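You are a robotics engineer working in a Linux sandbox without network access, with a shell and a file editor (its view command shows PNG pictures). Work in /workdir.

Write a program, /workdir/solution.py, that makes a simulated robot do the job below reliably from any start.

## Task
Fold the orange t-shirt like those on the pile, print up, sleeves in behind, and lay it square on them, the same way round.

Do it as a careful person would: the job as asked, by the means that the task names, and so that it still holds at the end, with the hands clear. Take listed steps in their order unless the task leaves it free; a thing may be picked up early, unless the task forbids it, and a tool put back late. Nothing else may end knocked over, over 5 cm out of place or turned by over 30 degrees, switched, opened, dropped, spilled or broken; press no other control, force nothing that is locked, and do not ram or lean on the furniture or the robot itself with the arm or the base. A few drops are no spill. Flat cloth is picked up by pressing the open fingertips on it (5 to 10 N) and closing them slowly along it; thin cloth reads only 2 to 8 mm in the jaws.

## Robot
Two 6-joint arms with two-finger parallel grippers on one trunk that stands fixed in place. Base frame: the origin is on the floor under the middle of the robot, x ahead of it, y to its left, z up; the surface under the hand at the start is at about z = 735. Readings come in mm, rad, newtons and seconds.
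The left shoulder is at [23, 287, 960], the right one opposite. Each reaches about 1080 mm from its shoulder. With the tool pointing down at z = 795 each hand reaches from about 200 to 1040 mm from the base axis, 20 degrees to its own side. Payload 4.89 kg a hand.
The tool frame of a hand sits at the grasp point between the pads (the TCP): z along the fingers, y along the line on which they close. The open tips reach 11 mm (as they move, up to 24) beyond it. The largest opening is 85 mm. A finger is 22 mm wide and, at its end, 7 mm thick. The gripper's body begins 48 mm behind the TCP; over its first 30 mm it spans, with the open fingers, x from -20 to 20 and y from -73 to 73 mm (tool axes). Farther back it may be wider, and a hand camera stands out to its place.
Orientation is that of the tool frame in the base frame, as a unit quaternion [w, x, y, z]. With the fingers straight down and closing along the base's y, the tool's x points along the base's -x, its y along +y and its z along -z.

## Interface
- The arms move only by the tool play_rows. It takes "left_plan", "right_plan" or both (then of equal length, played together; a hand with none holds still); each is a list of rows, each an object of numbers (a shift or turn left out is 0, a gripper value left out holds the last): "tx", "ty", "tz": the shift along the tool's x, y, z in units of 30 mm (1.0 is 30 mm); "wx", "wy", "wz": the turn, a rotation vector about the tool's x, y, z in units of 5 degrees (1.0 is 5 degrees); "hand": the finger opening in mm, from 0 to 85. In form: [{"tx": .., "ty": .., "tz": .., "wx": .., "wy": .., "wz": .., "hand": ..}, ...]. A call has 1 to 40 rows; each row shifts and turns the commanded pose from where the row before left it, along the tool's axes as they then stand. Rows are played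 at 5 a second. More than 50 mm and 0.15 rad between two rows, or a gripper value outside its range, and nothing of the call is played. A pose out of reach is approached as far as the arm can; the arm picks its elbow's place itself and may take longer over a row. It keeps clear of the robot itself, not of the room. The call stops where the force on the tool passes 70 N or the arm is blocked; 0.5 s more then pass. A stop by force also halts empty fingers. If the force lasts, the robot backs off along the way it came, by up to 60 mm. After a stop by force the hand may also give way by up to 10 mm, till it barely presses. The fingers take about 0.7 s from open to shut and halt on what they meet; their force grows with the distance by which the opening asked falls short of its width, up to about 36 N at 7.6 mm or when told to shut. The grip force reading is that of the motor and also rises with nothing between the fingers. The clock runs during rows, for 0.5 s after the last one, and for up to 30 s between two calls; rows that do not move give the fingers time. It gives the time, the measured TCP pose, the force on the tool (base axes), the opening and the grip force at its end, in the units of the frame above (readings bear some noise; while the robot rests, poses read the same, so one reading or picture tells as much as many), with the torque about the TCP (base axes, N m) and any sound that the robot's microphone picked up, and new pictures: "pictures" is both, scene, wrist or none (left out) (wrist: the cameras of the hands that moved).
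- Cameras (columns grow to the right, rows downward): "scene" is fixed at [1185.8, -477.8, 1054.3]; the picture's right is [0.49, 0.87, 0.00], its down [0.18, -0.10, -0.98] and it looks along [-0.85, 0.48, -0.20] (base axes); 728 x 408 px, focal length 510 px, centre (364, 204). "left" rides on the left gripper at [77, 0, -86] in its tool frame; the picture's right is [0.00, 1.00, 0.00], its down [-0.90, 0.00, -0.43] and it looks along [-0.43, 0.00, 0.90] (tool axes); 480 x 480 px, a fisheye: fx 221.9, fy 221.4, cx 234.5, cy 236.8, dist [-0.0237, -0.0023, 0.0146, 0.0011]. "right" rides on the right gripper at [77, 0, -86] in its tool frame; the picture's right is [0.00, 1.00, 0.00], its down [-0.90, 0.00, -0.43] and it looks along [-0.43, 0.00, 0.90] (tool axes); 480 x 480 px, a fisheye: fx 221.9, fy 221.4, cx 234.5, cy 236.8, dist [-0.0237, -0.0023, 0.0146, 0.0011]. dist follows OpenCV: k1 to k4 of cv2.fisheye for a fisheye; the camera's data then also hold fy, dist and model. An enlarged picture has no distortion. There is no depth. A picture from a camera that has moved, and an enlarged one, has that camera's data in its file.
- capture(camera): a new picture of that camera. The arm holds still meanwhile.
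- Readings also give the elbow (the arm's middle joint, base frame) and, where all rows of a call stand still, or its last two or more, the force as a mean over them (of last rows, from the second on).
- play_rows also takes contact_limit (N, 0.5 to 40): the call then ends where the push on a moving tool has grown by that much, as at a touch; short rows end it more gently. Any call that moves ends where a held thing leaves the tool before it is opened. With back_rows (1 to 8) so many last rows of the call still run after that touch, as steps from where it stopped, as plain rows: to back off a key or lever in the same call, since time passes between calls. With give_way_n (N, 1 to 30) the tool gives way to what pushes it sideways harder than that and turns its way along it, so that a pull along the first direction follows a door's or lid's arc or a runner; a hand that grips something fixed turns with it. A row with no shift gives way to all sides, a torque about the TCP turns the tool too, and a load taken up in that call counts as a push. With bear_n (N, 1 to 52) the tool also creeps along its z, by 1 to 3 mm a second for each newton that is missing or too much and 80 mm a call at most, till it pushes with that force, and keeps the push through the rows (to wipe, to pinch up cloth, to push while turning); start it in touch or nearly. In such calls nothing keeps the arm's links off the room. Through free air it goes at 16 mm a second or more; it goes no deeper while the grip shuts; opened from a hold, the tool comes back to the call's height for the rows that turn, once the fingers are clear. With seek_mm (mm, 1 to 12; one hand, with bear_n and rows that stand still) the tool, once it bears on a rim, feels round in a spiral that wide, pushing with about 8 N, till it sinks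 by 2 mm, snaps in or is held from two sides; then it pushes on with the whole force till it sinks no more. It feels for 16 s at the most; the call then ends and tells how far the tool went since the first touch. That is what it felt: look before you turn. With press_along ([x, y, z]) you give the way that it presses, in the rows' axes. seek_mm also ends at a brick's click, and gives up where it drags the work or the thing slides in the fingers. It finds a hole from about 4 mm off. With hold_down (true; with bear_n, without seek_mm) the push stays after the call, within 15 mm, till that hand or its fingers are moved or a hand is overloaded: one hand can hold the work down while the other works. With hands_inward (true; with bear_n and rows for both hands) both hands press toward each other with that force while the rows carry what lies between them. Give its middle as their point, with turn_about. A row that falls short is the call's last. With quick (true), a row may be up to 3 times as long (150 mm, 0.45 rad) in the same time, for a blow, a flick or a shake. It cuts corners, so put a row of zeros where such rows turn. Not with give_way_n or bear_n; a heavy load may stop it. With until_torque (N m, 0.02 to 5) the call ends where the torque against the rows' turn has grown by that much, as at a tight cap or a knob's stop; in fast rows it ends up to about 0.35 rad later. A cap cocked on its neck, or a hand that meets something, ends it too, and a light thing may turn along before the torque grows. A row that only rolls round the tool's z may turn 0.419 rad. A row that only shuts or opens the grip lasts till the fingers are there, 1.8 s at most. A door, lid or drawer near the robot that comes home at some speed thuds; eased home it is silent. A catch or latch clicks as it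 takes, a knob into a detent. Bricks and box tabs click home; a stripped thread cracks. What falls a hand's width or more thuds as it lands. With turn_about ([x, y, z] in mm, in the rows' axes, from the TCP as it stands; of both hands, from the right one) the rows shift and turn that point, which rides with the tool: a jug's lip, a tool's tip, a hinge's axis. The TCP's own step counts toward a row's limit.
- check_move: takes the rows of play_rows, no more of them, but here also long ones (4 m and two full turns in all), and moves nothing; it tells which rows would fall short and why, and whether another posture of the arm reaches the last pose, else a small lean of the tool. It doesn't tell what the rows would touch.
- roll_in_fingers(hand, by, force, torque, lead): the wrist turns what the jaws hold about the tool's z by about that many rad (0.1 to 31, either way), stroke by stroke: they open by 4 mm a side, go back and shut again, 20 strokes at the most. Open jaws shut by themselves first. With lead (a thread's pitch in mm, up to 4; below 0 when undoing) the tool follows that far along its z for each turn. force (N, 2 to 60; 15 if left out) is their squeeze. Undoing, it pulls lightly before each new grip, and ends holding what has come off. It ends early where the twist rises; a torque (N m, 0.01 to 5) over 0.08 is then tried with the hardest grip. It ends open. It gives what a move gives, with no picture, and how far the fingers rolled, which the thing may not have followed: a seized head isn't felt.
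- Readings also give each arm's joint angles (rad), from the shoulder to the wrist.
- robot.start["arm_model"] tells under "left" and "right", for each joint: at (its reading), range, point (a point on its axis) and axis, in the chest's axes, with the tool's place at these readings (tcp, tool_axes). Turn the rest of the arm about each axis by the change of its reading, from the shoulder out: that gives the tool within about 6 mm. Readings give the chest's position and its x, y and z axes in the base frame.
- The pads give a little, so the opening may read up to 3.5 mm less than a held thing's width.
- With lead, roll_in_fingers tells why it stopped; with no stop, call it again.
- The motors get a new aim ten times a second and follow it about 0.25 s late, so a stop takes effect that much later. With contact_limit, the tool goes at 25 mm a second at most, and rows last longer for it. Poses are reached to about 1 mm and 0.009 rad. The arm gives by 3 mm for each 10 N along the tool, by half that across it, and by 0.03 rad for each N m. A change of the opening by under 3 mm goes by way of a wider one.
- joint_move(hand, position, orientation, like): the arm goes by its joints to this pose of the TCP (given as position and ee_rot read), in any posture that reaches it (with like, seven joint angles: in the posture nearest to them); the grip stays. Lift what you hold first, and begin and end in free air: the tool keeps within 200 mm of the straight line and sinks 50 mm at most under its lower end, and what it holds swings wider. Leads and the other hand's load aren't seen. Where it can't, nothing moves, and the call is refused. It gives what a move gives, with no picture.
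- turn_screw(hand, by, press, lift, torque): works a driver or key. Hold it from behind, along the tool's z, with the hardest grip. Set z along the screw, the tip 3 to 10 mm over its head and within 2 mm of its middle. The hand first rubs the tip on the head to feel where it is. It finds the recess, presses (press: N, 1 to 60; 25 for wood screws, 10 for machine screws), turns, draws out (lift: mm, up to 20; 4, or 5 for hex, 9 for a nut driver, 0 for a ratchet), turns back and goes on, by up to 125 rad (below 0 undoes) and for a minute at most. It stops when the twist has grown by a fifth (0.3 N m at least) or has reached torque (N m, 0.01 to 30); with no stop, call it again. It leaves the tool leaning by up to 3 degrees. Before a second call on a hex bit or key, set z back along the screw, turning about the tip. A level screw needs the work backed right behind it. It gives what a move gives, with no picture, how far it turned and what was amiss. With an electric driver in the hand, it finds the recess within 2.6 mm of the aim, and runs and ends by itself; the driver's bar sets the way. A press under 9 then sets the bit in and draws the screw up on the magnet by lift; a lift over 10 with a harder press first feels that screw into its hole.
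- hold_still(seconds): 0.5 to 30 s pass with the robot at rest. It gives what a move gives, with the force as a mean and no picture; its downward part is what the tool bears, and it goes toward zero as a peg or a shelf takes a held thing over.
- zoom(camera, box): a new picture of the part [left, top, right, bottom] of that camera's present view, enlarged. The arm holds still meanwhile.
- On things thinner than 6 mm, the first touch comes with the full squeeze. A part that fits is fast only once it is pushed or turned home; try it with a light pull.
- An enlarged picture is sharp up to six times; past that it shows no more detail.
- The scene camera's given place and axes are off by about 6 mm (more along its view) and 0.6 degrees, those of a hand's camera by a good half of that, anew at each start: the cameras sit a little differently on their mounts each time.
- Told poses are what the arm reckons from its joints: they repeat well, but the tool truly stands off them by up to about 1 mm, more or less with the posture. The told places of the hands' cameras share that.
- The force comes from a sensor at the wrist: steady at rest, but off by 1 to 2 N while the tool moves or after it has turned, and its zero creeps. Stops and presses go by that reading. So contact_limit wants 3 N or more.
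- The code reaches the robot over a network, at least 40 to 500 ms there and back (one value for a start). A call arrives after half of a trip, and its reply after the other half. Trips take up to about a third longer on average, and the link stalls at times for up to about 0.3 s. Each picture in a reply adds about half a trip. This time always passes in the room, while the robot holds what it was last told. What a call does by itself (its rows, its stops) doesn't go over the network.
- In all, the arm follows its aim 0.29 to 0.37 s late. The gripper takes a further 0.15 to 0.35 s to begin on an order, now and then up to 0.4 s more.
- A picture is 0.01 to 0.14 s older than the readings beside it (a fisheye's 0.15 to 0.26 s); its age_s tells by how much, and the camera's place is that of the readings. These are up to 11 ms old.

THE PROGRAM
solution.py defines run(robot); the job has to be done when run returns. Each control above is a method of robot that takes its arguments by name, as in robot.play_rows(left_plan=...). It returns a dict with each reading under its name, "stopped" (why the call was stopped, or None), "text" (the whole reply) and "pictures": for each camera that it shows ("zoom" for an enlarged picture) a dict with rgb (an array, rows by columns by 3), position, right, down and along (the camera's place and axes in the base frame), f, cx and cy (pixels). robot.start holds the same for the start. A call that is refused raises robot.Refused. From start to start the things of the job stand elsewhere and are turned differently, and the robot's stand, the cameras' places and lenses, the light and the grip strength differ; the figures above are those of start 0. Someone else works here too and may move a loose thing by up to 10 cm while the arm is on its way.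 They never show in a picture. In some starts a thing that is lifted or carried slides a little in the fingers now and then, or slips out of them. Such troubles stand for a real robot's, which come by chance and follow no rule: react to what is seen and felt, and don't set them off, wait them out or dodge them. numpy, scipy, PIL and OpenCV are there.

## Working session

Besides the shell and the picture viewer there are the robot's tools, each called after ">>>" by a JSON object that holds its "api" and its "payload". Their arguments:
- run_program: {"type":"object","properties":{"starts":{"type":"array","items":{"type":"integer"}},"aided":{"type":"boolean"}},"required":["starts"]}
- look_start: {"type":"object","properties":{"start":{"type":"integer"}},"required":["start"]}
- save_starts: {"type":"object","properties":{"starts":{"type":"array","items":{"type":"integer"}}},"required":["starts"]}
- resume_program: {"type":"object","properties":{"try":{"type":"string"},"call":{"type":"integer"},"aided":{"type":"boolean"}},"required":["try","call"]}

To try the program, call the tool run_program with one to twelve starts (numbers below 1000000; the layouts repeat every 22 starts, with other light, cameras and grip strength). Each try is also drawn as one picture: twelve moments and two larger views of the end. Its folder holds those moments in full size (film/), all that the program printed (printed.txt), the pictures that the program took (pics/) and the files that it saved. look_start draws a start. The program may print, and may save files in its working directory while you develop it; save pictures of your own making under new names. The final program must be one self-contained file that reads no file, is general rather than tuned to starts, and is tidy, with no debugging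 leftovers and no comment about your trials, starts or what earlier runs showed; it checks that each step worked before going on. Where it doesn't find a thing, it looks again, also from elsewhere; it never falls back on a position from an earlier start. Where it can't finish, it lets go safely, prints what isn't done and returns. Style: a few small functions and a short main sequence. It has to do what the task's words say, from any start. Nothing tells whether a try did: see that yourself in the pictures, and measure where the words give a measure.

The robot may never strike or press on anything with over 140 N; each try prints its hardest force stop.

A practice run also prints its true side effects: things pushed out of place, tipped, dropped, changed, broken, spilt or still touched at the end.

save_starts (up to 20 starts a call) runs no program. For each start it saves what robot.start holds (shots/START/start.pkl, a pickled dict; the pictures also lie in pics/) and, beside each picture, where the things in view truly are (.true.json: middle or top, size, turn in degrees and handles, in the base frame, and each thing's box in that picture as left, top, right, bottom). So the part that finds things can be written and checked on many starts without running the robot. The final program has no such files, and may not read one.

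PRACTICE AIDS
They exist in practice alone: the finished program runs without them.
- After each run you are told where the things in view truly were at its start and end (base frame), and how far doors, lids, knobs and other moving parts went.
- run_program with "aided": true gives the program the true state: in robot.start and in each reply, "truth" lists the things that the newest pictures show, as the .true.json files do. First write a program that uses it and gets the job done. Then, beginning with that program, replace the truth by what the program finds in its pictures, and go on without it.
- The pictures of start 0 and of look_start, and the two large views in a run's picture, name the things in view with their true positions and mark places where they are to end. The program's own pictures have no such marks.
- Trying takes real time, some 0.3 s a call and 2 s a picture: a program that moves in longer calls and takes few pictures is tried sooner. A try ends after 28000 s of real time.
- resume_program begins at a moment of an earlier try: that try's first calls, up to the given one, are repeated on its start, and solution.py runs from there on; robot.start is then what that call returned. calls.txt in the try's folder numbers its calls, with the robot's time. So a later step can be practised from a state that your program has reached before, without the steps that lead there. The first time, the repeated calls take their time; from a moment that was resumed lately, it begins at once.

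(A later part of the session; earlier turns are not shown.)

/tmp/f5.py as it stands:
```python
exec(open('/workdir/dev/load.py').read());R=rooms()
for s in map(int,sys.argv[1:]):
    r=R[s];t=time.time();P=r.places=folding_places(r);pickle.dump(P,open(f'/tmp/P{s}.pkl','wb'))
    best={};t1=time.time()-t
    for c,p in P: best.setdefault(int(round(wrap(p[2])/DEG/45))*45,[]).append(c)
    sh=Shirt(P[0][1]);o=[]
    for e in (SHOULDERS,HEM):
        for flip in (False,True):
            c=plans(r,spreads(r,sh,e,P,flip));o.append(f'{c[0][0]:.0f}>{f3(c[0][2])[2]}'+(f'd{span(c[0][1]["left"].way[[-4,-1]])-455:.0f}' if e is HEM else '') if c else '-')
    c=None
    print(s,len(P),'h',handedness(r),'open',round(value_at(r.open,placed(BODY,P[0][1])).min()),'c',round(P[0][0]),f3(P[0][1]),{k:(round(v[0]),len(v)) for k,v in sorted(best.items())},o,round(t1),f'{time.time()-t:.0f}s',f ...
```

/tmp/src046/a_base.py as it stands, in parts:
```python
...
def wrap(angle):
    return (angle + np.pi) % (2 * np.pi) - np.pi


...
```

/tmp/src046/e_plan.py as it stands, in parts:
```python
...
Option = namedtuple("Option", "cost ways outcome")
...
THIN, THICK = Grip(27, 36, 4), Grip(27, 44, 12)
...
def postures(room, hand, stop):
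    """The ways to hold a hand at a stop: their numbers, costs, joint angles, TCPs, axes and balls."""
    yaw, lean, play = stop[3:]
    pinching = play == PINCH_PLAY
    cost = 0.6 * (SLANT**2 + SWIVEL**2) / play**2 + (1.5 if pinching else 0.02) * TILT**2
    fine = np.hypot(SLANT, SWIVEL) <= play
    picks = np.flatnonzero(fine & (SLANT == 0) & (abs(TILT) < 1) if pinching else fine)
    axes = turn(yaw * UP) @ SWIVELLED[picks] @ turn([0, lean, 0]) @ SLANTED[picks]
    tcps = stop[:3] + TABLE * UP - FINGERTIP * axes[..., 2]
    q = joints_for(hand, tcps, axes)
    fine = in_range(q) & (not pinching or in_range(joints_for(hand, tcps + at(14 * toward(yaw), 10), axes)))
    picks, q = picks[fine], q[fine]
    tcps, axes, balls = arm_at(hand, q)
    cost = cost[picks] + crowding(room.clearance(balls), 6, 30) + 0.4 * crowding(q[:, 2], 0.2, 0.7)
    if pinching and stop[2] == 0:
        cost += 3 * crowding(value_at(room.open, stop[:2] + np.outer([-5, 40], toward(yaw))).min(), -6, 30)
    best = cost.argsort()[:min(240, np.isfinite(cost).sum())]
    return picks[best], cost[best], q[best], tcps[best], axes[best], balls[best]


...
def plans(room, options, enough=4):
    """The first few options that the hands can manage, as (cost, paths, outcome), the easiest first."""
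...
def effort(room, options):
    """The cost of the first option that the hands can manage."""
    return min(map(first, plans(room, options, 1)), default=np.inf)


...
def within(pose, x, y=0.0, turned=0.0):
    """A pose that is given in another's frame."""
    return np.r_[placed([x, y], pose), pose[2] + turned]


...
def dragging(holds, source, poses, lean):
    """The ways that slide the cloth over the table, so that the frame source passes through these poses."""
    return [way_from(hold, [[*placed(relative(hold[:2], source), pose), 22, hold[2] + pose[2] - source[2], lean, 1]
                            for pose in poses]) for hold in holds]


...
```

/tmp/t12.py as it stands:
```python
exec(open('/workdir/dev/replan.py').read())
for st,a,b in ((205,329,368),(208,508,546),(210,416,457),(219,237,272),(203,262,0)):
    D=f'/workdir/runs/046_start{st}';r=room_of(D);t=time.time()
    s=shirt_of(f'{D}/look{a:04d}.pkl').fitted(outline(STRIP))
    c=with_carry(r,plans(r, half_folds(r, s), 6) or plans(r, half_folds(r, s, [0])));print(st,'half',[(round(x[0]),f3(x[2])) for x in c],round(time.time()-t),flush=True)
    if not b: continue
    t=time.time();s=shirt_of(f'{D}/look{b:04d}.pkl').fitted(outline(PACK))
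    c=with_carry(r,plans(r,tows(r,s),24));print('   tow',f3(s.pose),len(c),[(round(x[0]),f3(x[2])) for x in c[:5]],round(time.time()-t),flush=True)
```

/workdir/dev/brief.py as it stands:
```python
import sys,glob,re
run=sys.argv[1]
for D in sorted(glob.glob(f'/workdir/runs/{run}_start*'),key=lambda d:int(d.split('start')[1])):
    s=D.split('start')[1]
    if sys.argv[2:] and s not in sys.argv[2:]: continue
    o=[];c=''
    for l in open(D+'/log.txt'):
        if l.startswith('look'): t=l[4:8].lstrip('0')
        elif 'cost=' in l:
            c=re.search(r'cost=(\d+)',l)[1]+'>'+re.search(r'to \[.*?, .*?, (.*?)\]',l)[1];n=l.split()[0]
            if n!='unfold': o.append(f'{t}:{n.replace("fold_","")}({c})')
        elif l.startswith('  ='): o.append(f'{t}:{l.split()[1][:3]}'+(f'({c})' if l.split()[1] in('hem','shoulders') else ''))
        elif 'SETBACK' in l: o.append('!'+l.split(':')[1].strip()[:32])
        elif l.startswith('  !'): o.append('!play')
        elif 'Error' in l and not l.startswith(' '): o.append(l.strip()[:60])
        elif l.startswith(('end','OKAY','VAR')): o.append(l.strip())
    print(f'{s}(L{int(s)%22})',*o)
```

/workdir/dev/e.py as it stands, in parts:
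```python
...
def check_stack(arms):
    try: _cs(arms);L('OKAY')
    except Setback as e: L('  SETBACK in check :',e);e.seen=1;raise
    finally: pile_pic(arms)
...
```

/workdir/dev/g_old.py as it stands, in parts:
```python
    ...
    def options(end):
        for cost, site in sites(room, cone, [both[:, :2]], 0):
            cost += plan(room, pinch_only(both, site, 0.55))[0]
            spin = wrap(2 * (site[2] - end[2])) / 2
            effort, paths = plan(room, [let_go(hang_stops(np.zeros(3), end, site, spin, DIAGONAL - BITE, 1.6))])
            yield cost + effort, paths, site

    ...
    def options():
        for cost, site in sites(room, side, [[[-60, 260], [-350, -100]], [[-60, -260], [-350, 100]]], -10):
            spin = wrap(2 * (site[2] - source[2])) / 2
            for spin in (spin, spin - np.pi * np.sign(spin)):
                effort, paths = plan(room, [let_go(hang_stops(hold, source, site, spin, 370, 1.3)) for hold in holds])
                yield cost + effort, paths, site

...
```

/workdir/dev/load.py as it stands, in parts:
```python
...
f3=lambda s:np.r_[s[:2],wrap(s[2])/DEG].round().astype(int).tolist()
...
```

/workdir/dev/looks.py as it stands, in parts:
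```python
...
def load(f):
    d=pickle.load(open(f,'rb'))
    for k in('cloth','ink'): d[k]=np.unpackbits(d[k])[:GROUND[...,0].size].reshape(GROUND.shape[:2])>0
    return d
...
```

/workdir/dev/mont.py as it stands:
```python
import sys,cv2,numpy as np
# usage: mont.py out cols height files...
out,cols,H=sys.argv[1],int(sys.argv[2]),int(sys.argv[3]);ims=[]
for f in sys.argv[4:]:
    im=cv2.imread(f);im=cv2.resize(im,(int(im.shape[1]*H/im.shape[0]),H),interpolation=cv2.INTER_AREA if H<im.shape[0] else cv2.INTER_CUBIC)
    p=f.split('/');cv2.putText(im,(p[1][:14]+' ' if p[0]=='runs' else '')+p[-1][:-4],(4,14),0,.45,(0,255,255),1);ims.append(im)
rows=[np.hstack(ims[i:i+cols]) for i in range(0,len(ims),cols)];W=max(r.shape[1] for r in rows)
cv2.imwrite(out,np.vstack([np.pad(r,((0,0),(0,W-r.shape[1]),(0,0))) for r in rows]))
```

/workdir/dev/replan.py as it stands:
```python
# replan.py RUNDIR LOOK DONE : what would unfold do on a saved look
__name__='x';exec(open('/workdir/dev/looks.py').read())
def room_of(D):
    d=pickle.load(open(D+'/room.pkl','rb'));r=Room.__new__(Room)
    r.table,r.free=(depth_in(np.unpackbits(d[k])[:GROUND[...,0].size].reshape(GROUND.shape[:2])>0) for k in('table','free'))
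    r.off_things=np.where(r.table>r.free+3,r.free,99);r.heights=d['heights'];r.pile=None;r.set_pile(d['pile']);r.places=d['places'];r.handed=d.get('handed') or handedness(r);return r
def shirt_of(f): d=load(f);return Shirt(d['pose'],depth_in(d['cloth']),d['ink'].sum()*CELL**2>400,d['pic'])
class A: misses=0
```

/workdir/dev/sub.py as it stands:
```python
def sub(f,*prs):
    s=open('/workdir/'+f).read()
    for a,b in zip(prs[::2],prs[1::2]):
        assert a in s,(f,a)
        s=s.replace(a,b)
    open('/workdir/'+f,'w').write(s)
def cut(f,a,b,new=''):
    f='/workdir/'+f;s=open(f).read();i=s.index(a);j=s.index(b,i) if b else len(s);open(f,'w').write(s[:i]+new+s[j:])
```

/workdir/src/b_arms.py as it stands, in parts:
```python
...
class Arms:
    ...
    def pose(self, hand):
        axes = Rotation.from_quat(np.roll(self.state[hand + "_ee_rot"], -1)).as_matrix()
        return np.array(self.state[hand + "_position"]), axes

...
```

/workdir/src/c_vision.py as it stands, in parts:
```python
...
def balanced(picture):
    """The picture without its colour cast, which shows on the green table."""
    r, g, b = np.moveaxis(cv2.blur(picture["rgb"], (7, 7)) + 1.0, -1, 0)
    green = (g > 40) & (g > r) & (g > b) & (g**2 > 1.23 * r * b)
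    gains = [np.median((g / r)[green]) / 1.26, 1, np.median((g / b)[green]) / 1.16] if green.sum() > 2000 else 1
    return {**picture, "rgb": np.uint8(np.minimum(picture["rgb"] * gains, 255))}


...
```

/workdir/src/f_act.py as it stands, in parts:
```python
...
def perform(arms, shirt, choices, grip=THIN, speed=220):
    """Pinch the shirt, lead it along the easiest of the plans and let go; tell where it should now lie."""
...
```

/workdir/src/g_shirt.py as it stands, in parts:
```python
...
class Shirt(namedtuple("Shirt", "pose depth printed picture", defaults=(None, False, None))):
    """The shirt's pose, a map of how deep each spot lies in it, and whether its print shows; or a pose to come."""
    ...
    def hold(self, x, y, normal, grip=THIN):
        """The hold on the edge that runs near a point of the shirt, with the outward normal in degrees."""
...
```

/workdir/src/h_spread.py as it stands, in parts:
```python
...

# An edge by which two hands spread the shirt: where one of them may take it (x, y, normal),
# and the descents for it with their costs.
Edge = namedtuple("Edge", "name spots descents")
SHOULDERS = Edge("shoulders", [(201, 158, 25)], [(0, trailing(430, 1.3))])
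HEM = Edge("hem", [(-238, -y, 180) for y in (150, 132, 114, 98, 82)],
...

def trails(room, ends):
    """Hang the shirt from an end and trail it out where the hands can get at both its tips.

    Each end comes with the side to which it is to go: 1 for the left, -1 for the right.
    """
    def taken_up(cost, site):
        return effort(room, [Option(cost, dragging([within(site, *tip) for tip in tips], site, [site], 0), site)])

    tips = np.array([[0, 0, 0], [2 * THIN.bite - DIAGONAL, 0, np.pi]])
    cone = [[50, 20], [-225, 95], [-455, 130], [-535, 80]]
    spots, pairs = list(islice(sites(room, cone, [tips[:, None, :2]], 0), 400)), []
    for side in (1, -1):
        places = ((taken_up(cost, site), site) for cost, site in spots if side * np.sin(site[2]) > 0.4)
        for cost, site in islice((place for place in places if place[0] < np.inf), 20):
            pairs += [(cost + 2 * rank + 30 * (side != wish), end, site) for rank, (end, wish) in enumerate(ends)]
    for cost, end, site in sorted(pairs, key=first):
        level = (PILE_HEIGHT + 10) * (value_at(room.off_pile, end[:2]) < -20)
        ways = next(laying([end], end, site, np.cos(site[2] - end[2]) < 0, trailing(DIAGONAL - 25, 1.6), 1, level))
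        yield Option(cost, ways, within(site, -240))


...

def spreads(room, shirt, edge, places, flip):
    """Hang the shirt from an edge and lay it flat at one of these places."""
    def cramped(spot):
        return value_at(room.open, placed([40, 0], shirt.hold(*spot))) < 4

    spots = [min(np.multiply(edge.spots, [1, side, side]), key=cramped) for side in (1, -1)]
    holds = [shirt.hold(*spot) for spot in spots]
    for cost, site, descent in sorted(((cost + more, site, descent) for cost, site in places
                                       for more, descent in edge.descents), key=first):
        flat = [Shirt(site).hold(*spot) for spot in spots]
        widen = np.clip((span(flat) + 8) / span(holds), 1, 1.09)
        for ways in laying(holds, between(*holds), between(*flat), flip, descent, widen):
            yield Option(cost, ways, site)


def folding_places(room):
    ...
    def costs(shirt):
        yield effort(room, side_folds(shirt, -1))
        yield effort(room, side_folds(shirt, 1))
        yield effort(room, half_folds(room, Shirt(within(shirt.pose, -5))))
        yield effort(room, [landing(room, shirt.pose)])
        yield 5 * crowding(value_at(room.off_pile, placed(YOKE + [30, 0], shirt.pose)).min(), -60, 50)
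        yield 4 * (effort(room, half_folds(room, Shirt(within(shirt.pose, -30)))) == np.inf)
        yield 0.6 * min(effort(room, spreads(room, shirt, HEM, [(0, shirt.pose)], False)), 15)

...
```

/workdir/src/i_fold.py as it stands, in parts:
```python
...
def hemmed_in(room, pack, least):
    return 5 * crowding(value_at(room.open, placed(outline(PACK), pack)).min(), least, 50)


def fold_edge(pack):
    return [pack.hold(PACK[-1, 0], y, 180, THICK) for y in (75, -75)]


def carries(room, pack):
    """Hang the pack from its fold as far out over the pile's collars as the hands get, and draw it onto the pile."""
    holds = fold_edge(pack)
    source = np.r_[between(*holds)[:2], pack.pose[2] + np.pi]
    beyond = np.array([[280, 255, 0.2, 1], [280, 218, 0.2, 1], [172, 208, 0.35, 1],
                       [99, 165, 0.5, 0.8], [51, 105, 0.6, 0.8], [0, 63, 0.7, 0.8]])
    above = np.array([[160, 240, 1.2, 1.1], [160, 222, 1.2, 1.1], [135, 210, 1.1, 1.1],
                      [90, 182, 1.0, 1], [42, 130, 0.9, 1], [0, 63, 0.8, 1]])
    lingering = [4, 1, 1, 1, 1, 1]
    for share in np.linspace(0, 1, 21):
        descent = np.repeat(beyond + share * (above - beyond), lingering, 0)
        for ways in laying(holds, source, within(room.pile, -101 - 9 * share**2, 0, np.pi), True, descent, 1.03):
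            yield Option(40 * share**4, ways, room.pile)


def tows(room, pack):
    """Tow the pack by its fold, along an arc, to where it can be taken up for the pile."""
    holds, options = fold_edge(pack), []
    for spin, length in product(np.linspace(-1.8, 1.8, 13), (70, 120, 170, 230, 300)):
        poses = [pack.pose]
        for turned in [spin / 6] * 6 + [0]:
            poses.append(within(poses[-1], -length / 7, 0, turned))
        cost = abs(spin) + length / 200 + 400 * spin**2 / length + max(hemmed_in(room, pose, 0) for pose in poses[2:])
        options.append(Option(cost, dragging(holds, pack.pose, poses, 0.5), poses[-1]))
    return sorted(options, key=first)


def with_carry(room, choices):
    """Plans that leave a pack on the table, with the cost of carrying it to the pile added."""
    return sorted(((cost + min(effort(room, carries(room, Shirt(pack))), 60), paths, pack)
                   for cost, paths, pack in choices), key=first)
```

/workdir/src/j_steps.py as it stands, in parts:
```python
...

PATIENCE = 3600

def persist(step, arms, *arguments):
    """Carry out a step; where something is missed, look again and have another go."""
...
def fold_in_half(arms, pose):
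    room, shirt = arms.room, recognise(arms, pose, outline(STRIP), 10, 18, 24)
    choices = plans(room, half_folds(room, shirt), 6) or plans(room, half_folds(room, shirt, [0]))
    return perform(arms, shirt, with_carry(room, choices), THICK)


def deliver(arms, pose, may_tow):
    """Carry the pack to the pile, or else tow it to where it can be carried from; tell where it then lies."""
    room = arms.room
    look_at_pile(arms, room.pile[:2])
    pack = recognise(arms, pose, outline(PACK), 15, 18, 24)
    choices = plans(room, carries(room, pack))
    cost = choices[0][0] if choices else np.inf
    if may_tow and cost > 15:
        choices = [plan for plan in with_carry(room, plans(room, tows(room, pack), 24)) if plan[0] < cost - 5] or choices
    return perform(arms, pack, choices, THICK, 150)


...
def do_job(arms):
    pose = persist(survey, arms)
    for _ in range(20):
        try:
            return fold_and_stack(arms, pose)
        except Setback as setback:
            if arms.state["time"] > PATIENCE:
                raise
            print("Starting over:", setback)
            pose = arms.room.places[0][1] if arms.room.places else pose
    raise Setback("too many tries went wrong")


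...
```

```bash
cd /workdir && cat > /tmp/e3.py <<'E'
exec(open('/workdir/dev/sub.py').read())
sub('src/h_spread.py','[(201, 158, 25)]','[(201, 158, 25), (197, 171, 50), (192, 180, 70)]','where one of them may take it (x, y, normal),\n# and','where the left one may take it (x, y, normal; the best first),\n# and')
cut('src/h_spread.py','def spreads','    for cost, site, descent','''def grip_spots(room, shirt, edge):
    """The best two spots of an edge at which the hands can pinch it together."""
    ranks = sorted(product(range(len(edge.spots)), repeat=2), key=lambda pair: (max(pair), -min(pair)))
    pairs = [(edge.spots[i], np.multiply(edge.spots[j], [1, -1, -1])) for i, j in ranks]
    return next((pair for pair in pairs if pinching(room, [shirt.hold(*spot) for spot in pair]) < np.inf), pairs[0])


def spreads(room, shirt, edge, places, flip):
    """Hang the shirt from an edge and lay it flat at one of these places."""
    spots = grip_spots(room, shirt, edge)
    holds = [shirt.hold(*spot) for spot in spots]
''')
sub('src/h_spread.py','''    def taken_up(cost, site):
        return effort(room, [Option(cost, dragging([within(site, *tip) for tip in tips], site, [site], 0), site)])

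''','','''        places = ((taken_up(cost, site), site) for cost, site in spots if side * np.sin(site[2]) > 0.4)
''','''        places = ((cost + pinching(room, [within(site, *tip) for tip in tips]), site)
                  for cost, site in spots if side * np.sin(site[2]) > 0.4)
''','def trails(room','''def pinching(room, holds):
    """What it costs to take the cloth up at these holds together."""
    return effort(room, [Option(0, dragging(holds, holds[0], holds[:1], 0), None)])


def trails(room''')
sub('src/e_plan.py','pinching','at_pinch')
sub('src/i_fold.py','def carries(room, pack):','def carries(room, pack, steps=21):','np.linspace(0, 1, 21)','np.linspace(0, 1, steps)**0.7',
'Shirt(pack))), 60)','Shirt(pack), 6)), 60)','(70, 120, 170, 230, 300)','(120, 190, 270)',
'''        options.append(Option(cost, dragging(holds, pack.pose, poses, 0.5), poses[-1]))
''','''        if abs(wrap(poses[-1][2] - room.pile[2])) > 0.6:
            options.append(Option(cost, dragging(holds, pack.pose, poses, 0.5), poses[-1]))
''')
E
python3 /tmp/e3.py; export OMP_NUM_THREADS=1 OPENBLAS_NUM_THREADS=1; (timeout 400 python3 /tmp/f5.py 10 2 3 19 18 7 > /tmp/o1 2>&1 &) ; timeout 560 python3 /tmp/t12.py | sed 's/, /,/g'; cat /tmp/o1
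```

```text
205 half [(62,[891,111,-10]),(62,[852,118,-10]),(63,[812,125,-10]),(63,[768,132,-10]),(63,[960,99,-10]),(63,[719,141,-10])] 38
   tow [899,113,-10] 10 [(63,[795,167,-45]),(64,[734,199,-45]),(64,[752,220,-62]),(65,[807,181,-62]),(66,[722,288,-79])] 26
208 half [(9,[818,144,89]),(11,[818,144,89]),(12,[819,189,89]),(13,[819,189,89]),(66,[820,269,89]),(66,[819,229,89])] 10
   tow [832,280,89] 2 [(17,[830,160,89]),(25,[800,94,72])] 3
210 half [(62,[886,17,10]),(62,[847,11,10]),(63,[807,4,10]),(63,[763,-4,10]),(63,[955,29,10]),(64,[714,-12,10])] 8
   tow [896,11,10] 19 [(35,[721,59,-41]),(36,[736,82,-58]),(36,[727,158,-93]),(36,[795,56,-58]),(37,[696,139,-76])] 14
219 half [(62,[888,12,13]),(62,[849,3,13]),(63,[810,-6,13]),(63,[766,-17,13]),(63,[956,28,13]),(63,[717,-28,13])] 13
   tow [903,6,14] 12 [(14,[726,45,-38]),(15,[758,88,-72]),(18,[697,123,-72]),(19,[740,69,-55]),(19,[727,144,-90])] 15
203 half [(3,[753,83,107]),(4,[753,83,107]),(8,[773,16,107]),(11,[773,16,107])] 4
10 9 h -1 open -16 c 25 [810, 210, 84] {90: (25, 9)} ['28>84', '-', '34>84d-15', '37>84d-15'] 15 19s
2 11 h 1 open -15 c 34 [890, 10, -6] {-45: (42, 1), 0: (34, 10)} ['37>-6', '-', '45>-12d-90', '-'] 40 44s
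3 16 h 1 open -26 c 29 [830, 10, -24] {-45: (29, 5), 0: (30, 11)} ['32>-24', '-', '38>-24d-50', '-'] 31 42s
```

```bash
cd /workdir && cat /tmp/o1 | tail -3; pkill -f f5.py; cat > /tmp/e4.py <<'E'
exec(open('/workdir/dev/sub.py').read())
cut('src/i_fold.py','def tows',None,'''def carrying(room, pose):
    """What it costs to carry a pack from there to the pile."""
    return effort(room, carries(room, Shirt(pose), 6))


def tows(room, pack):
    """Tow the pack by its fold, along an arc, to where it can be taken up for the pile."""
    holds, options = fold_edge(pack), []
    for spin, length, skid in product(np.linspace(-1.8, 1.8, 13), (70, 130, 200, 280), range(-180, 181, 60)):
        poses = [pack.pose]
        for turning in (1, 1, 1, 1, 1, 0):
            poses.append(within(poses[-1], -length / 6, turning * skid / 5, turning * spin / 5))
        cost = abs(spin) + length / 200 + 250 * spin**2 / length + abs(skid) / 20
        if abs(wrap(poses[-1][2] - room.pile[2])) > 0.6:
            cost += max(hemmed_in(room, pose, 0) for pose in poses[2:])
            options.append(Option(cost, dragging(holds, pack.pose, poses, 0.5), poses[-1]))
    for option in sorted(options, key=first):
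        if effort(room, [option]) < np.inf:
            yield option._replace(cost=option.cost + carrying(room, option.outcome))


''')
sub('src/j_steps.py','''    return perform(arms, shirt, with_carry(room, choices), THICK)''','''    choices.sort(key=lambda plan: plan[0] + min(carrying(room, plan[2]), 50))
    return perform(arms, shirt, choices, THICK)''','with_carry(room, plans(room, tows(room, pack), 24))','plans(room, tows(room, pack))')
sub('src/h_spread.py','''        yield 4 * (effort''','''        yield 6 * (abs(wrap(shirt.pose[2] - room.pile[2])) < 0.42)
        yield 4 * (effort''')
E
python3 /tmp/e4.py; sed -i 's/c=with_carry(r,plans(r,tows(r,s),24))/c=plans(r,tows(r,s))/; /half_folds/d' /tmp/t12.py; export OMP_NUM_THREADS=1 OPENBLAS_NUM_THREADS=1; (timeout 300 python3 /tmp/f5.py 7 21 > /tmp/o1 2>&1 &) ; timeout 300 python3 /tmp/t12.py | sed 's/, /,/g'; cat /tmp/o1
```

```text
10 9 h -1 open -16 c 25 [810, 210, 84] {90: (25, 9)} ['28>84', '-', '34>84d-15', '37>84d-15'] 15 19s
2 11 h 1 open -15 c 34 [890, 10, -6] {-45: (42, 1), 0: (34, 10)} ['37>-6', '-', '45>-12d-90', '-'] 40 44s
3 16 h 1 open -26 c 29 [830, 10, -24] {-45: (29, 5), 0: (30, 11)} ['32>-24', '-', '38>-24d-50', '-'] 31 42s
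   tow [899,113,-10] 4 [(17,[773,118,58]),(18,[759,194,41]),(22,[769,137,41]),(23,[824,152,41])] 81
   tow [832,280,89] 3 [(18,[831,210,89]),(21,[770,151,89]),(25,[799,84,72])] 20
   tow [896,11,10] 4 [(35,[787,59,-58]),(36,[728,85,-58]),(42,[766,-13,62]),(60,[811,-73,79])] 19
   tow [903,6,14] 4 [(17,[722,148,-90]),(18,[751,92,-72]),(18,[732,72,-55]),(19,[792,49,-55])] 16
7 40 h 1 open -17 c 28 [850, 110, -12] {0: (28, 38), 90: (35, 2)} ['32>-12', '44>84', '35>-12d-15', '43>84d-50'] 76 88s
```

```bash
cd /workdir && pkill -f f5.py; cat > /tmp/e5.py <<'E'
exec(open('/workdir/dev/sub.py').read())
sub('src/j_steps.py','PATIENCE = 3600','# Seconds after which no more spreading is tried, and that a new attempt takes at the least.\nPATIENCE, ATTEMPT = 3200, 450',
'arms.state["time"] > PATIENCE:','arms.state["time"] > PATIENCE - ATTEMPT:','if arms.room.places else pose','if arms.room.places else persist(survey, arms)')
E
python3 /tmp/e5.py; sh dev/mk.sh; cat > /tmp/t13.py <<'E'
exec(open('/workdir/dev/replan.py').read())
class Ar: misses=0
def perform(arms,shirt,choices,*a): print('   ',len(choices),round(choices[0][0]),f3(choices[0][2]));return choices[0][2]
look_at_pile=lambda *a:0
for st,n,fn,args in ((200,167,unfold,[['stretch','shoulders']]),(200,253,unfold,[['shoulders','hem']]),(200,401,unfold,[['trail','stretch']]),(208,255,unfold,[['trail','stretch']]),(201,22,unfold,[[]]),(201,304,fold_in_half,[]),(201,340,deliver,[True]),(201,248,unfold,[['hem']])):
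    D=f'/workdir/runs/046_start{st}';a=Ar();a.room=room_of(D);s=shirt_of(f'{D}/look{n:04d}.pkl');look_at_shirt=lambda *k:s;t=time.time()
    r=fn(a,s.pose,*args);print(st,n,r[1] if fn is unfold else '',round(time.time()-t))
for f in sorted(glob.glob('/workdir/runs/046*/final*.pkl')):
    d=pickle.load(open(f,'rb'));a.room.pile=d['pile'];view=lambda *k:balanced(d['pic'])
    try: check_stack(a);print(f[23:26],'ok',end='; ')
    except Setback as e: print(f[23:26],e,end='; ')
E
python3 /tmp/t13.py; python3 -c "import solution"
```

```text
    4 49 [890, 10, -6]
200 167 hem 2
    4 39 [890, 10, -6]
200 253 shoulders 2
    4 2 [900, -95, -78]
200 401 trail 7
    4 1 [810, 290, 90]
208 255 trail 6
    4 1 [872, -71, -66]
201 22 trail 4
    6 2 [884, 10, -19]
201 304  5
    4 6 [648, -224, -48]
201 340  4
201 248 None 1
198 ok; 201 ok; 203 ok; 205 ok; 208 ok; 209 the shirt sticks out over the pile; 209 the shirt sticks out over the pile; 210 the shirt sticks out over the pile; 213 ok; 217 the print is not in the middle; 219 ok; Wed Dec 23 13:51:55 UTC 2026
```

>>> {"api": "run_program", "payload": {"starts": [222,223,224,226,228,231,232,233,234,238,239,241], "aided": true}}

```text
start 222: the program ran to its end; ended at 970 s after 351 calls; force stops 0; side effects: none; picture: runs/047_start222/film.png
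truly, at the start (base frame, mm): orange t-shirt middle [781.0, 8.0, 765.0], its own corners (two of the hem, then the upper outer ends) [[740.0, 77.0, 737.0], [752.0, -5.0, 740.0], [712.0, -45.0, 736.0], [804.0, 110.0, 736.0]], the middle of its top edge [834.0, -79.0, 744.0], 18% lying open; folded orange t-shirt middle [593.0, -234.0, 766.0], turned -120.0 degrees; folded orange t-shirt middle [609.0, -232.0, 745.0], turned -122.0 degrees
truly, at the end (base frame, mm): orange t-shirt middle [914.0, 12.0, 741.0], its own corners (two of the hem, then the upper outer ends) [[677.0, -167.0, 765.0], [651.0, 164.0, 745.0], [1015.0, 195.0, 736.0], [1015.0, -147.0, 736.0]], the middle of its top edge [1122.0, 23.0, 740.0], 88% lying open
Starting over: the shirt doesn't lie as it should
Looking again: the fingers caught no cloth

start 223: the program ran to its end; ended at 988 s after 387 calls; force stops 0; side effects: none; picture: runs/047_start223/film.png
truly, at the start (base frame, mm): orange t-shirt middle [797.0, -26.0, 765.0], its own corners (two of the hem, then the upper outer ends) [[764.0, 47.0, 737.0], [768.0, -36.0, 740.0], [723.0, -71.0, 736.0], [831.0, 73.0, 736.0]], the middle of its top edge [841.0, -119.0, 744.0], 18% lying open; folded orange t-shirt middle [645.0, -224.0, 766.0], turned -136.0 degrees; folded orange t-shirt middle [653.0, -229.0, 745.0], turned -139.0 degrees
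truly, at the end (base frame, mm): orange t-shirt middle [860.0, 34.0, 741.0], its own corners (two of the hem, then the upper outer ends) [[577.0, -72.0, 737.0], [671.0, 249.0, 744.0], [1012.0, 170.0, 741.0], [899.0, -155.0, 736.0]], the middle of its top edge [1060.0, -18.0, 737.0], 90% lying open
Looking again: the fingers caught no cloth
Looking again: the fingers caught no cloth
Starting over: the shirt sticks out over the pile

start 224: the program ran to its end; ended at 695 s after 239 calls; force stops 0; side effects: none; picture: runs/047_start224/film.png
truly, at the start (base frame, mm): orange t-shirt middle [498.0, 18.0, 765.0], its own corners (two of the hem, then the upper outer ends) [[420.0, 36.0, 737.0], [488.0, -11.0, 740.0], [490.0, -68.0, 736.0], [439.0, 105.0, 736.0]], the middle of its top edge [598.0, -2.0, 744.0], 18% lying open; folded orange t-shirt middle [479.0, -273.0, 766.0], turned -79.0 degrees; folded orange t-shirt middle [490.0, -261.0, 745.0], turned -82.0 degrees
truly, at the end (base frame, mm): orange t-shirt middle [471.0, -278.0, 790.0], its own corners (two of the hem, then the upper outer ends) [[556.0, -208.0, 782.0], [571.0, -324.0, 779.0], [502.0, -315.0, 783.0], [491.0, -207.0, 793.0]], the middle of its top edge [604.0, -261.0, 771.0], 28% lying open; folded orange t-shirt middle [479.0, -273.0, 766.0], turned -79.0 degrees; folded orange t-shirt middle [490.0, -261.0, 745.0], turned -82.0 degrees
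The shirt lies folded on the pile.

start 226: the program ran to its end; ended at 841 s after 290 calls; force stops 0; side effects: none; picture: runs/047_start226/film.png
truly, at the start (base frame, mm): orange t-shirt middle [790.0, 231.0, 765.0], its own corners (two of the hem, then the upper outer ends) [[725.0, 278.0, 737.0], [769.0, 208.0, 740.0], [748.0, 156.0, 736.0], [771.0, 334.0, 736.0]], the middle of its top edge [873.0, 172.0, 744.0], 18% lying open; folded orange t-shirt middle [518.0, -22.0, 766.0], turned -136.0 degrees; folded orange t-shirt middle [526.0, -27.0, 745.0], turned -139.0 degrees
truly, at the end (base frame, mm): orange t-shirt middle [858.0, 197.0, 744.0], its own corners (two of the hem, then the upper outer ends) [[632.0, 246.0, 754.0], [656.0, 315.0, 749.0], [985.0, 219.0, 746.0], [945.0, 142.0, 745.0]], the middle of its top edge [1048.0, 128.0, 738.0], 55% lying open
Starting over: the shirt sticks out over the pile

start 228: the program ran to its end; ended at 542 s after 180 calls; force stops 0; side effects: none; picture: runs/047_start228/film.png
truly, at the start (base frame, mm): orange t-shirt middle [489.0, 542.0, 765.0], its own corners (two of the hem, then the upper outer ends) [[417.0, 577.0, 737.0], [473.0, 516.0, 740.0], [461.0, 460.0, 736.0], [452.0, 640.0, 736.0]], the middle of its top edge [582.0, 499.0, 744.0], 18% lying open; folded orange t-shirt middle [470.0, 191.0, 766.0], turned -72.0 degrees; folded orange t-shirt middle [479.0, 205.0, 745.0], turned -75.0 degrees
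truly, at the end (base frame, mm): orange t-shirt middle [466.0, 193.0, 790.0], its own corners (two of the hem, then the upper outer ends) [[549.0, 264.0, 785.0], [581.0, 173.0, 785.0], [526.0, 165.0, 794.0], [494.0, 277.0, 787.0]], the middle of its top edge [583.0, 221.0, 778.0], 27% lying open; folded orange t-shirt middle [470.0, 191.0, 766.0], turned -72.0 degrees; folded orange t-shirt middle [479.0, 205.0, 745.0], turned -75.0 degrees
The shirt lies folded on the pile.

start 231: the program ran to its end; ended at 809 s after 291 calls; force stops 0; side effects: none; picture: runs/047_start231/film.png
truly, at the start (base frame, mm): orange t-shirt middle [746.0, -104.0, 765.0], its own corners (two of the hem, then the upper outer ends) [[683.0, -54.0, 737.0], [724.0, -126.0, 740.0], [700.0, -177.0, 736.0], [731.0, 0.0, 736.0]], the middle of its top edge [827.0, -166.0, 744.0], 18% lying open; folded orange t-shirt middle [542.0, -403.0, 766.0], turned -125.0 degrees; folded orange t-shirt middle [559.0, -402.0, 745.0], turned -128.0 degrees; aluminium knob middle [962.0, 268.0, 743.0], turned -135.0 degrees; copper dome tweeter middle [1036.0, 237.0, 744.0], turned -135.0 degrees
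truly, at the end (base frame, mm): orange t-shirt middle [865.0, -53.0, 747.0], its own corners (two of the hem, then the upper outer ends) [[864.0, -195.0, 746.0], [786.0, -320.0, 745.0], [953.0, -213.0, 749.0], [926.0, 138.0, 743.0]], the middle of its top edge [989.0, 60.0, 737.0], 53% lying open
Starting over: the print is not in the middle
Starting over: the print is not in the middle

start 232: the program ran to its end; ended at 779 s after 287 calls; force stops 0; side effects: none; picture: runs/047_start232/film.png
truly, at the start (base frame, mm): orange t-shirt middle [795.0, -36.0, 765.0], its own corners (two of the hem, then the upper outer ends) [[716.0, -23.0, 737.0], [787.0, -66.0, 740.0], [792.0, -122.0, 736.0], [732.0, 47.0, 736.0]], the middle of its top edge [896.0, -51.0, 744.0], 18% lying open; aluminium knob middle [640.0, 420.0, 743.0], turned -90.0 degrees; copper dome tweeter middle [715.0, 450.0, 744.0], turned -90.0 degrees; folded orange t-shirt middle [831.0, -369.0, 766.0], turned -83.0 degrees
truly, at the end (base frame, mm): orange t-shirt middle [831.0, -377.0, 791.0], its own corners (two of the hem, then the upper outer ends) [[913.0, -304.0, 779.0], [909.0, -441.0, 780.0], [873.0, -448.0, 794.0], [903.0, -374.0, 789.0]], the middle of its top edge [957.0, -349.0, 766.0], 31% lying open
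Starting over: the shirt sticks out over the pile
Starting over: the shirt sticks out over the pile

start 233: the program ran to its end; ended at 783 s after 316 calls; force stops 0; side effects: none; picture: runs/047_start233/film.png
truly, at the start (base frame, mm): orange t-shirt middle [697.0, 71.0, 765.0], its own corners (two of the hem, then the upper outer ends) [[677.0, 149.0, 737.0], [667.0, 67.0, 740.0], [616.0, 40.0, 736.0], [748.0, 163.0, 736.0]], the middle of its top edge [724.0, -27.0, 744.0], 17% lying open; folded orange t-shirt middle [468.0, -142.0, 766.0], turned -147.0 degrees; folded orange t-shirt middle [472.0, -152.0, 745.0], turned -149.0 degrees
truly, at the end (base frame, mm): orange t-shirt middle [730.0, 22.0, 749.0], its own corners (two of the hem, then the upper outer ends) [[706.0, 127.0, 742.0], [665.0, 121.0, 741.0], [682.0, 78.0, 746.0], [798.0, 76.0, 757.0]], the middle of its top edge [704.0, 142.0, 737.0], 28% lying open
Starting over: the print is not in the middle

start 234: the program ran to its end; ended at 779 s after 275 calls; force stops 0; side effects: none; picture: runs/047_start234/film.png
truly, at the start (base frame, mm): orange t-shirt middle [762.0, 34.0, 765.0], its own corners (two of the hem, then the upper outer ends) [[697.0, 81.0, 737.0], [741.0, 11.0, 740.0], [720.0, -41.0, 736.0], [743.0, 137.0, 736.0]], the middle of its top edge [845.0, -25.0, 744.0], 18% lying open; folded orange t-shirt middle [569.0, -185.0, 766.0], turned -162.0 degrees; folded orange t-shirt middle [579.0, -189.0, 745.0], turned -165.0 degrees; aluminium knob middle [926.0, 445.0, 743.0], turned -135.0 degrees
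truly, at the end (base frame, mm): orange t-shirt middle [734.0, 95.0, 741.0], its own corners (two of the hem, then the upper outer ends) [[1020.0, 8.0, 744.0], [863.0, -116.0, 757.0], [585.0, 168.0, 750.0], [777.0, 252.0, 736.0]], the middle of its top edge [566.0, 229.0, 722.0], 73% lying open
Starting over: the collar is not in the middle

start 238: the program ran to its end; ended at 772 s after 289 calls; force stops 0; side effects: none; picture: runs/047_start238/film.png
truly, at the start (base frame, mm): orange t-shirt middle [776.0, 64.0, 765.0], its own corners (two of the hem, then the upper outer ends) [[735.0, 133.0, 737.0], [748.0, 52.0, 740.0], [708.0, 12.0, 736.0], [799.0, 167.0, 736.0]], the middle of its top edge [830.0, -23.0, 744.0], 17% lying open; folded orange t-shirt middle [558.0, -104.0, 766.0], turned -140.0 degrees; folded orange t-shirt middle [564.0, -112.0, 745.0], turned -142.0 degrees
truly, at the end (base frame, mm): orange t-shirt middle [559.0, -105.0, 791.0], its own corners (two of the hem, then the upper outer ends) [[664.0, -167.0, 791.0], [587.0, -216.0, 786.0], [555.0, -173.0, 785.0], [621.0, -74.0, 788.0]], the middle of its top edge [647.0, -191.0, 778.0], 28% lying open; folded orange t-shirt middle [557.0, -106.0, 766.0], turned -139.0 degrees; folded orange t-shirt middle [563.0, -113.0, 745.0], turned -142.0 degrees
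Starting over: the print is not in the middle
The shirt lies folded on the pile.

start 239: the program ran to its end; ended at 876 s after 338 calls; force stops 0; side effects: none; picture: runs/047_start239/film.png
truly, at the start (base frame, mm): orange t-shirt middle [800.0, -128.0, 765.0], its own corners (two of the hem, then the upper outer ends) [[747.0, -68.0, 737.0], [775.0, -146.0, 740.0], [743.0, -193.0, 736.0], [803.0, -23.0, 736.0]], the middle of its top edge [869.0, -203.0, 744.0], 18% lying open; folded orange t-shirt middle [618.0, -381.0, 766.0], turned -145.0 degrees; folded orange t-shirt middle [621.0, -390.0, 745.0], turned -148.0 degrees
truly, at the end (base frame, mm): orange t-shirt middle [893.0, -70.0, 743.0], its own corners (two of the hem, then the upper outer ends) [[663.0, -119.0, 760.0], [654.0, -110.0, 748.0], [995.0, 0.0, 747.0], [1033.0, -99.0, 751.0]], the middle of its top edge [1102.0, -25.0, 737.0], 51% lying open
Starting over: the shirt sticks out over the pile

start 241: the program ran to its end; ended at 799 s after 306 calls; force stops 0; side effects: none; picture: runs/047_start241/film.png
truly, at the start (base frame, mm): orange t-shirt middle [801.0, -36.0, 765.0], its own corners (two of the hem, then the upper outer ends) [[728.0, -2.0, 737.0], [785.0, -63.0, 740.0], [774.0, -118.0, 736.0], [763.0, 61.0, 736.0]], the middle of its top edge [894.0, -78.0, 744.0], 18% lying open; aluminium knob middle [640.0, 420.0, 743.0], turned -90.0 degrees; copper dome tweeter middle [715.0, 450.0, 744.0], turned -90.0 degrees; felt damper middle [715.0, 510.0, 755.0], turned -90.0 degrees; walnut front plate middle [845.0, 470.0, 745.0], turned -88.0 degrees; folded orange t-shirt middle [842.0, -327.0, 766.0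], turned -66.0 degrees
truly, at the end (base frame, mm): orange t-shirt middle [839.0, -330.0, 788.0], its own corners (two of the hem, then the upper outer ends) [[904.0, -235.0, 785.0], [956.0, -402.0, 773.0], [930.0, -338.0, 783.0], [887.0, -257.0, 790.0]], the middle of its top edge [952.0, -271.0, 775.0], 31% lying open; folded orange t-shirt middle [842.0, -327.0, 766.0], turned -66.0 degrees; folded orange t-shirt middle [850.0, -317.0, 745.0], turned -69.0 degrees
Starting over: the shirt is not smooth
The shirt lies folded on the pile.
```

```bash
cd /workdir; cp -r src /tmp/src047; python3 dev/brief.py 047; grep FINAL runs/047*/log.txt | cut -c15-260 | sed 's/, /,/g; s/\/log.txt:FINAL//'; python3 dev/mont.py v/a.png 5 300 runs/047*/top*.png
```

```text
222(L2) 27:tra 82:tra 116:str 149:sho(42>-6) 184:Non 192:side(5>-7) 225:side(6>-8) !the shirt doesn't lie as it shou 259:tra 291:str 322:tra 355:str 386:hem(47>-6) 417:tra 456:tra 497:tra 526:str 558:tra 595:str 627:tra 662:str 695:hem(47>-6) 725:sho(42>-6) 761:hem(52>-6) 797:hem(53>-6) 828:sho(42>-6) 861:hem(52>-6) !the fingers caught no cloth [0.0 933:sho(41>-6) RuntimeError: time end real=3615
223(L3) 20:tra 73:tra 105:str 137:sho(30>-12) 171:hem(35>-12) 200:sho(32>-12) !the fingers caught no cloth [4.5 261:hem(42>-12) 292:tra 321:str 351:tra !the fingers caught no cloth [0.0 426:str 458:sho(30>-12) 489:hem(39>-12) 519:Non 521:side(4>-12) 550:side(4>-12) 576:in_half(2>-12) 614:deliver(5>-51) !the shirt sticks out over the pi 668:lif 699:tra 736:str 767:tra 802:str 835:tra 864:str 892:tra 925:str 953:sho(30>-12) RuntimeError: time end real=3625
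224(L4) 24:tra 82:tra 117:str 149:sho(4>156) 187:tra 220:str 252:tra 287:tra 320:tra 355:str 387:sho(4>-18) 417:hem(5>-18) 453:sho(4>-18) 492:Non 494:side(0>-18) 520:side(0>-17) 549:in_half(0>-17) 600:deliver(8>-35) 650:deliver(7>9) OKAY end real=3393
226(L6) 29:tra 86:tra 117:str 149:sho(19>108) 189:tra 223:str 260:sho(18>108) 301:hem(21>108) 334:sho(19>108) 373:hem(20>108) 407:Non 410:side(0>109) 439:side(3>109) 468:in_half(2>109) 509:deliver(0>-49) !the shirt sticks out over the pi 563:lif 598:tra 630:str 663:tra 694:str 726:sho(27>-18) 763:Non 766:side(5>-17) 808:side(4>-17) RuntimeError: time end real=3622
228(L8) 30:tra 88:tra 121:str 157:tra 192:str 230:tra 265:str 303:sho(21>102) 348:hem(22>102) 385:Non 387:side(0>101) 417:side(3>101) 448:in_half(2>102) 494:deliver(2>16) OKAY end real=2534
231(L11) 26:tra 82:tra 114:str 146:sho(26>6) 182:hem(30>6) 216:Non 219:side(4>7) 253:side(2>6) 284:in_half(2>6) 328:deliver(10>-37) !the print is not in the middle 395:lif 428:tra 460:str 493:tra 526:str 560:sho(29>-108) 608:Non 611:side(2>-105) 641:side(6>-106) 671:in_half(3>-106) 712:deliver(3>-37) !the print is not in the middle 773:lif RuntimeError: time end real=3622
232(L12) 28:tra 87:tra 126:str 152:sho(26>12) 187:Non 190:side(1>16) 218:side(4>17) 248:in_half(2>17) 287:deliver(32>-34) 330:deliver(20>5) !the shirt sticks out over the pi 390:lif 427:tra 463:tra 502:str 532:sho(25>12) 565:Non 579:side(0>12) 606:side(2>13) 636:in_half(2>14) 676:deliver(32>-72) 720:deliver(18>5) !the shirt sticks out over the pi RuntimeError: time end real=3611
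233(L13) 23:tra 81:str 109:tra 139:str 168:hem(17>102) 203:hem(19>102) 238:hem(19>102) 268:hem(19>102) 297:Non 300:side(1>103) 324:side(0>103) 351:in_half(4>103) 386:deliver(1>-58) !the print is not in the middle 434:lif 464:tra 494:str 524:tra 558:str 588:sho(19>108) 629:hem(19>102) 659:hem(19>102) 692:Non 695:side(0>103) 720:side(0>103) 745:in_half(4>103) RuntimeError: time end real=3623
234(L14) 27:tra 90:tra 129:str 161:tra 194:str 226:tra 263:str 296:sho(29>138) 333:hem(22>132) 368:Non 371:side(0>131) 399:side(5>131) 433:in_half(4>129) 475:deliver(0>-75) !the collar is not in the middle 530:lif 562:tra 603:str 635:sho(30>138) 676:hem(22>132) 711:hem(22>132) 747:Non 750:side(0>132) RuntimeError: time end real=3640
238(L18) 26:tra 82:tra 115:str 145:sho(34>-12) 181:hem(43>-12) 215:sho(35>-12) 254:Non 257:side(4>-10) !play 294:side(5>-9) 323:in_half(3>-11) 359:deliver(3>-50) !the print is not in the middle 418:lif 448:tra 476:str 510:sho(34>-12) 546:hem(43>-12) 580:sho(35>-12) 619:Non 622:side(7>-14) 652:side(6>-13) 681:in_half(3>-12) 723:deliver(3>-51) OKAY end real=3455
239(L19) 20:tra 73:tra 104:str 136:sho(36>12) 172:hem(42>12) 204:Non 206:side(4>12) 234:side(10>12) 263:in_half(3>12) 300:deliver(7>-57) !the shirt sticks out over the pi 360:lif 392:tra 420:str 452:tra 486:str 521:sho(36>12) 555:tra 588:str 621:sho(36>12) 656:hem(45>12) 686:sho(39>12) 720:hem(47>12) 751:sho(38>12) 784:hem(46>12) 816:Non 818:side(4>11) 846:side(10>11) RuntimeError: time end real=3643
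241(L21) 24:tra 81:tra 121:str 148:hem(27>-180) 180:sho(30>12) 216:hem(31>12) 250:sho(27>12) 283:Non 287:side(0>13) 312:side(3>13) 340:in_half(2>13) 383:deliver(13>-72) 434:deliver(5>21) !the shirt is not smooth 485:lif 517:tra 544:tra 571:str 604:sho(29>-180) 638:hem(30>-180) 672:Non 674:side(2>178) 702:side(2>180) 728:in_half(3>-179) 761:deliver(2>21) OKAY end real=3575
223 h [91,96,45] [98,-57,49] s [51,-71,58] [37,119,64] n [127,2,30] box [-108,-99,46] [117,-110,41] [114,121,62] [-110,94,52] top 83.0
224 h [89,54,47] [86,-63,44] s [19,-44,48] [25,65,58] n [128,-6,36] box [-110,89,62] [-114,-92,60] [114,-108,35] [123,90,54] top 76.0
226 h [94,80,49] [105,-51,54] s [87,-34,56] [31,89,52] n [125,13,35] box [-119,101,63] [-105,-89,58] [120,-99,50] [106,132,57] top 76.0
228 h [101,46,50] [107,-50,50] s [52,-43,59] [52,74,52] n [122,-4,43] box [-110,90,57] [-113,-89,57] [118,-105,55] [104,100,45] top 75.0
231 h [85,68,47] [83,-99,41] s [38,-69,51] [41,78,53] n [124,18,42] box [-121,96,67] [-114,-101,53] [128,-81,54] [95,127,47] top 75.0
231 h [107,112,22] [68,-57,56] s [37,-6,46] [124,46,39] n [130,-61,36] box [-128,-82,64] [99,-141,28] [140,116,57] [-95,96,62] top 81.0
232 h [73,28,54] [72,-57,48] s [29,-25,58] [18,50,51] n [112,1,43] box [-126,88,67] [-116,-98,52] [110,-98,50] [96,104,52] top 77.0
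232 h [89,59,44] [74,-77,45] s [38,-81,59] [74,-10,54] n [129,11,31] box [-116,83,64] [-115,-99,68] [118,-102,43] [109,129,43] top 80.0
233 h [103,69,48] [93,-53,50] s [89,-21,49] [33,90,57] n [124,42,35] box [-104,-101,66] [132,-80,50] [108,133,49] [-115,93,60] top 75.0
234 h [100,19,51] [96,-57,52] s [50,-82,59] [24,27,50] n [115,-41,46] box [-127,-86,61] [84,-130,33] [127,60,55] [-110,94,56] top 74.0
238 h [102,121,29] [101,-44,52] s [36,-44,51] [28,96,57] n [126,25,31] box [-108,110,55] [-103,-99,55] [127,-77,56] [94,148,39] top 78.0
238 h [113,49,56] [102,-42,51] s [49,-40,50] [13,74,53] n [121,20,43] box [-109,-79,73] [122,-86,69] [105,118,43] [-117,89,57] top 78.0
239 h [80,84,46] [79,-91,46] s [80,-71,58] [41,87,62] n [122,34,33] box [-101,-99,58] [126,-103,43] [104,131,49] [-121,86,72] top 78.0
241 h [98,40,50] [101,-72,48] s [35,-71,52] [67,23,56] n [120,-7,43] box [-115,91,61] [-118,-95,58] [115,-109,53] [101,117,53] top 76.0
241 h [94,66,50] [81,-109,38] s [80,-39,48] [70,52,55] n [125,15,40] box [-118,97,62] [-114,-99,61] [123,-93,59] [104,122,39] top 74.0
```

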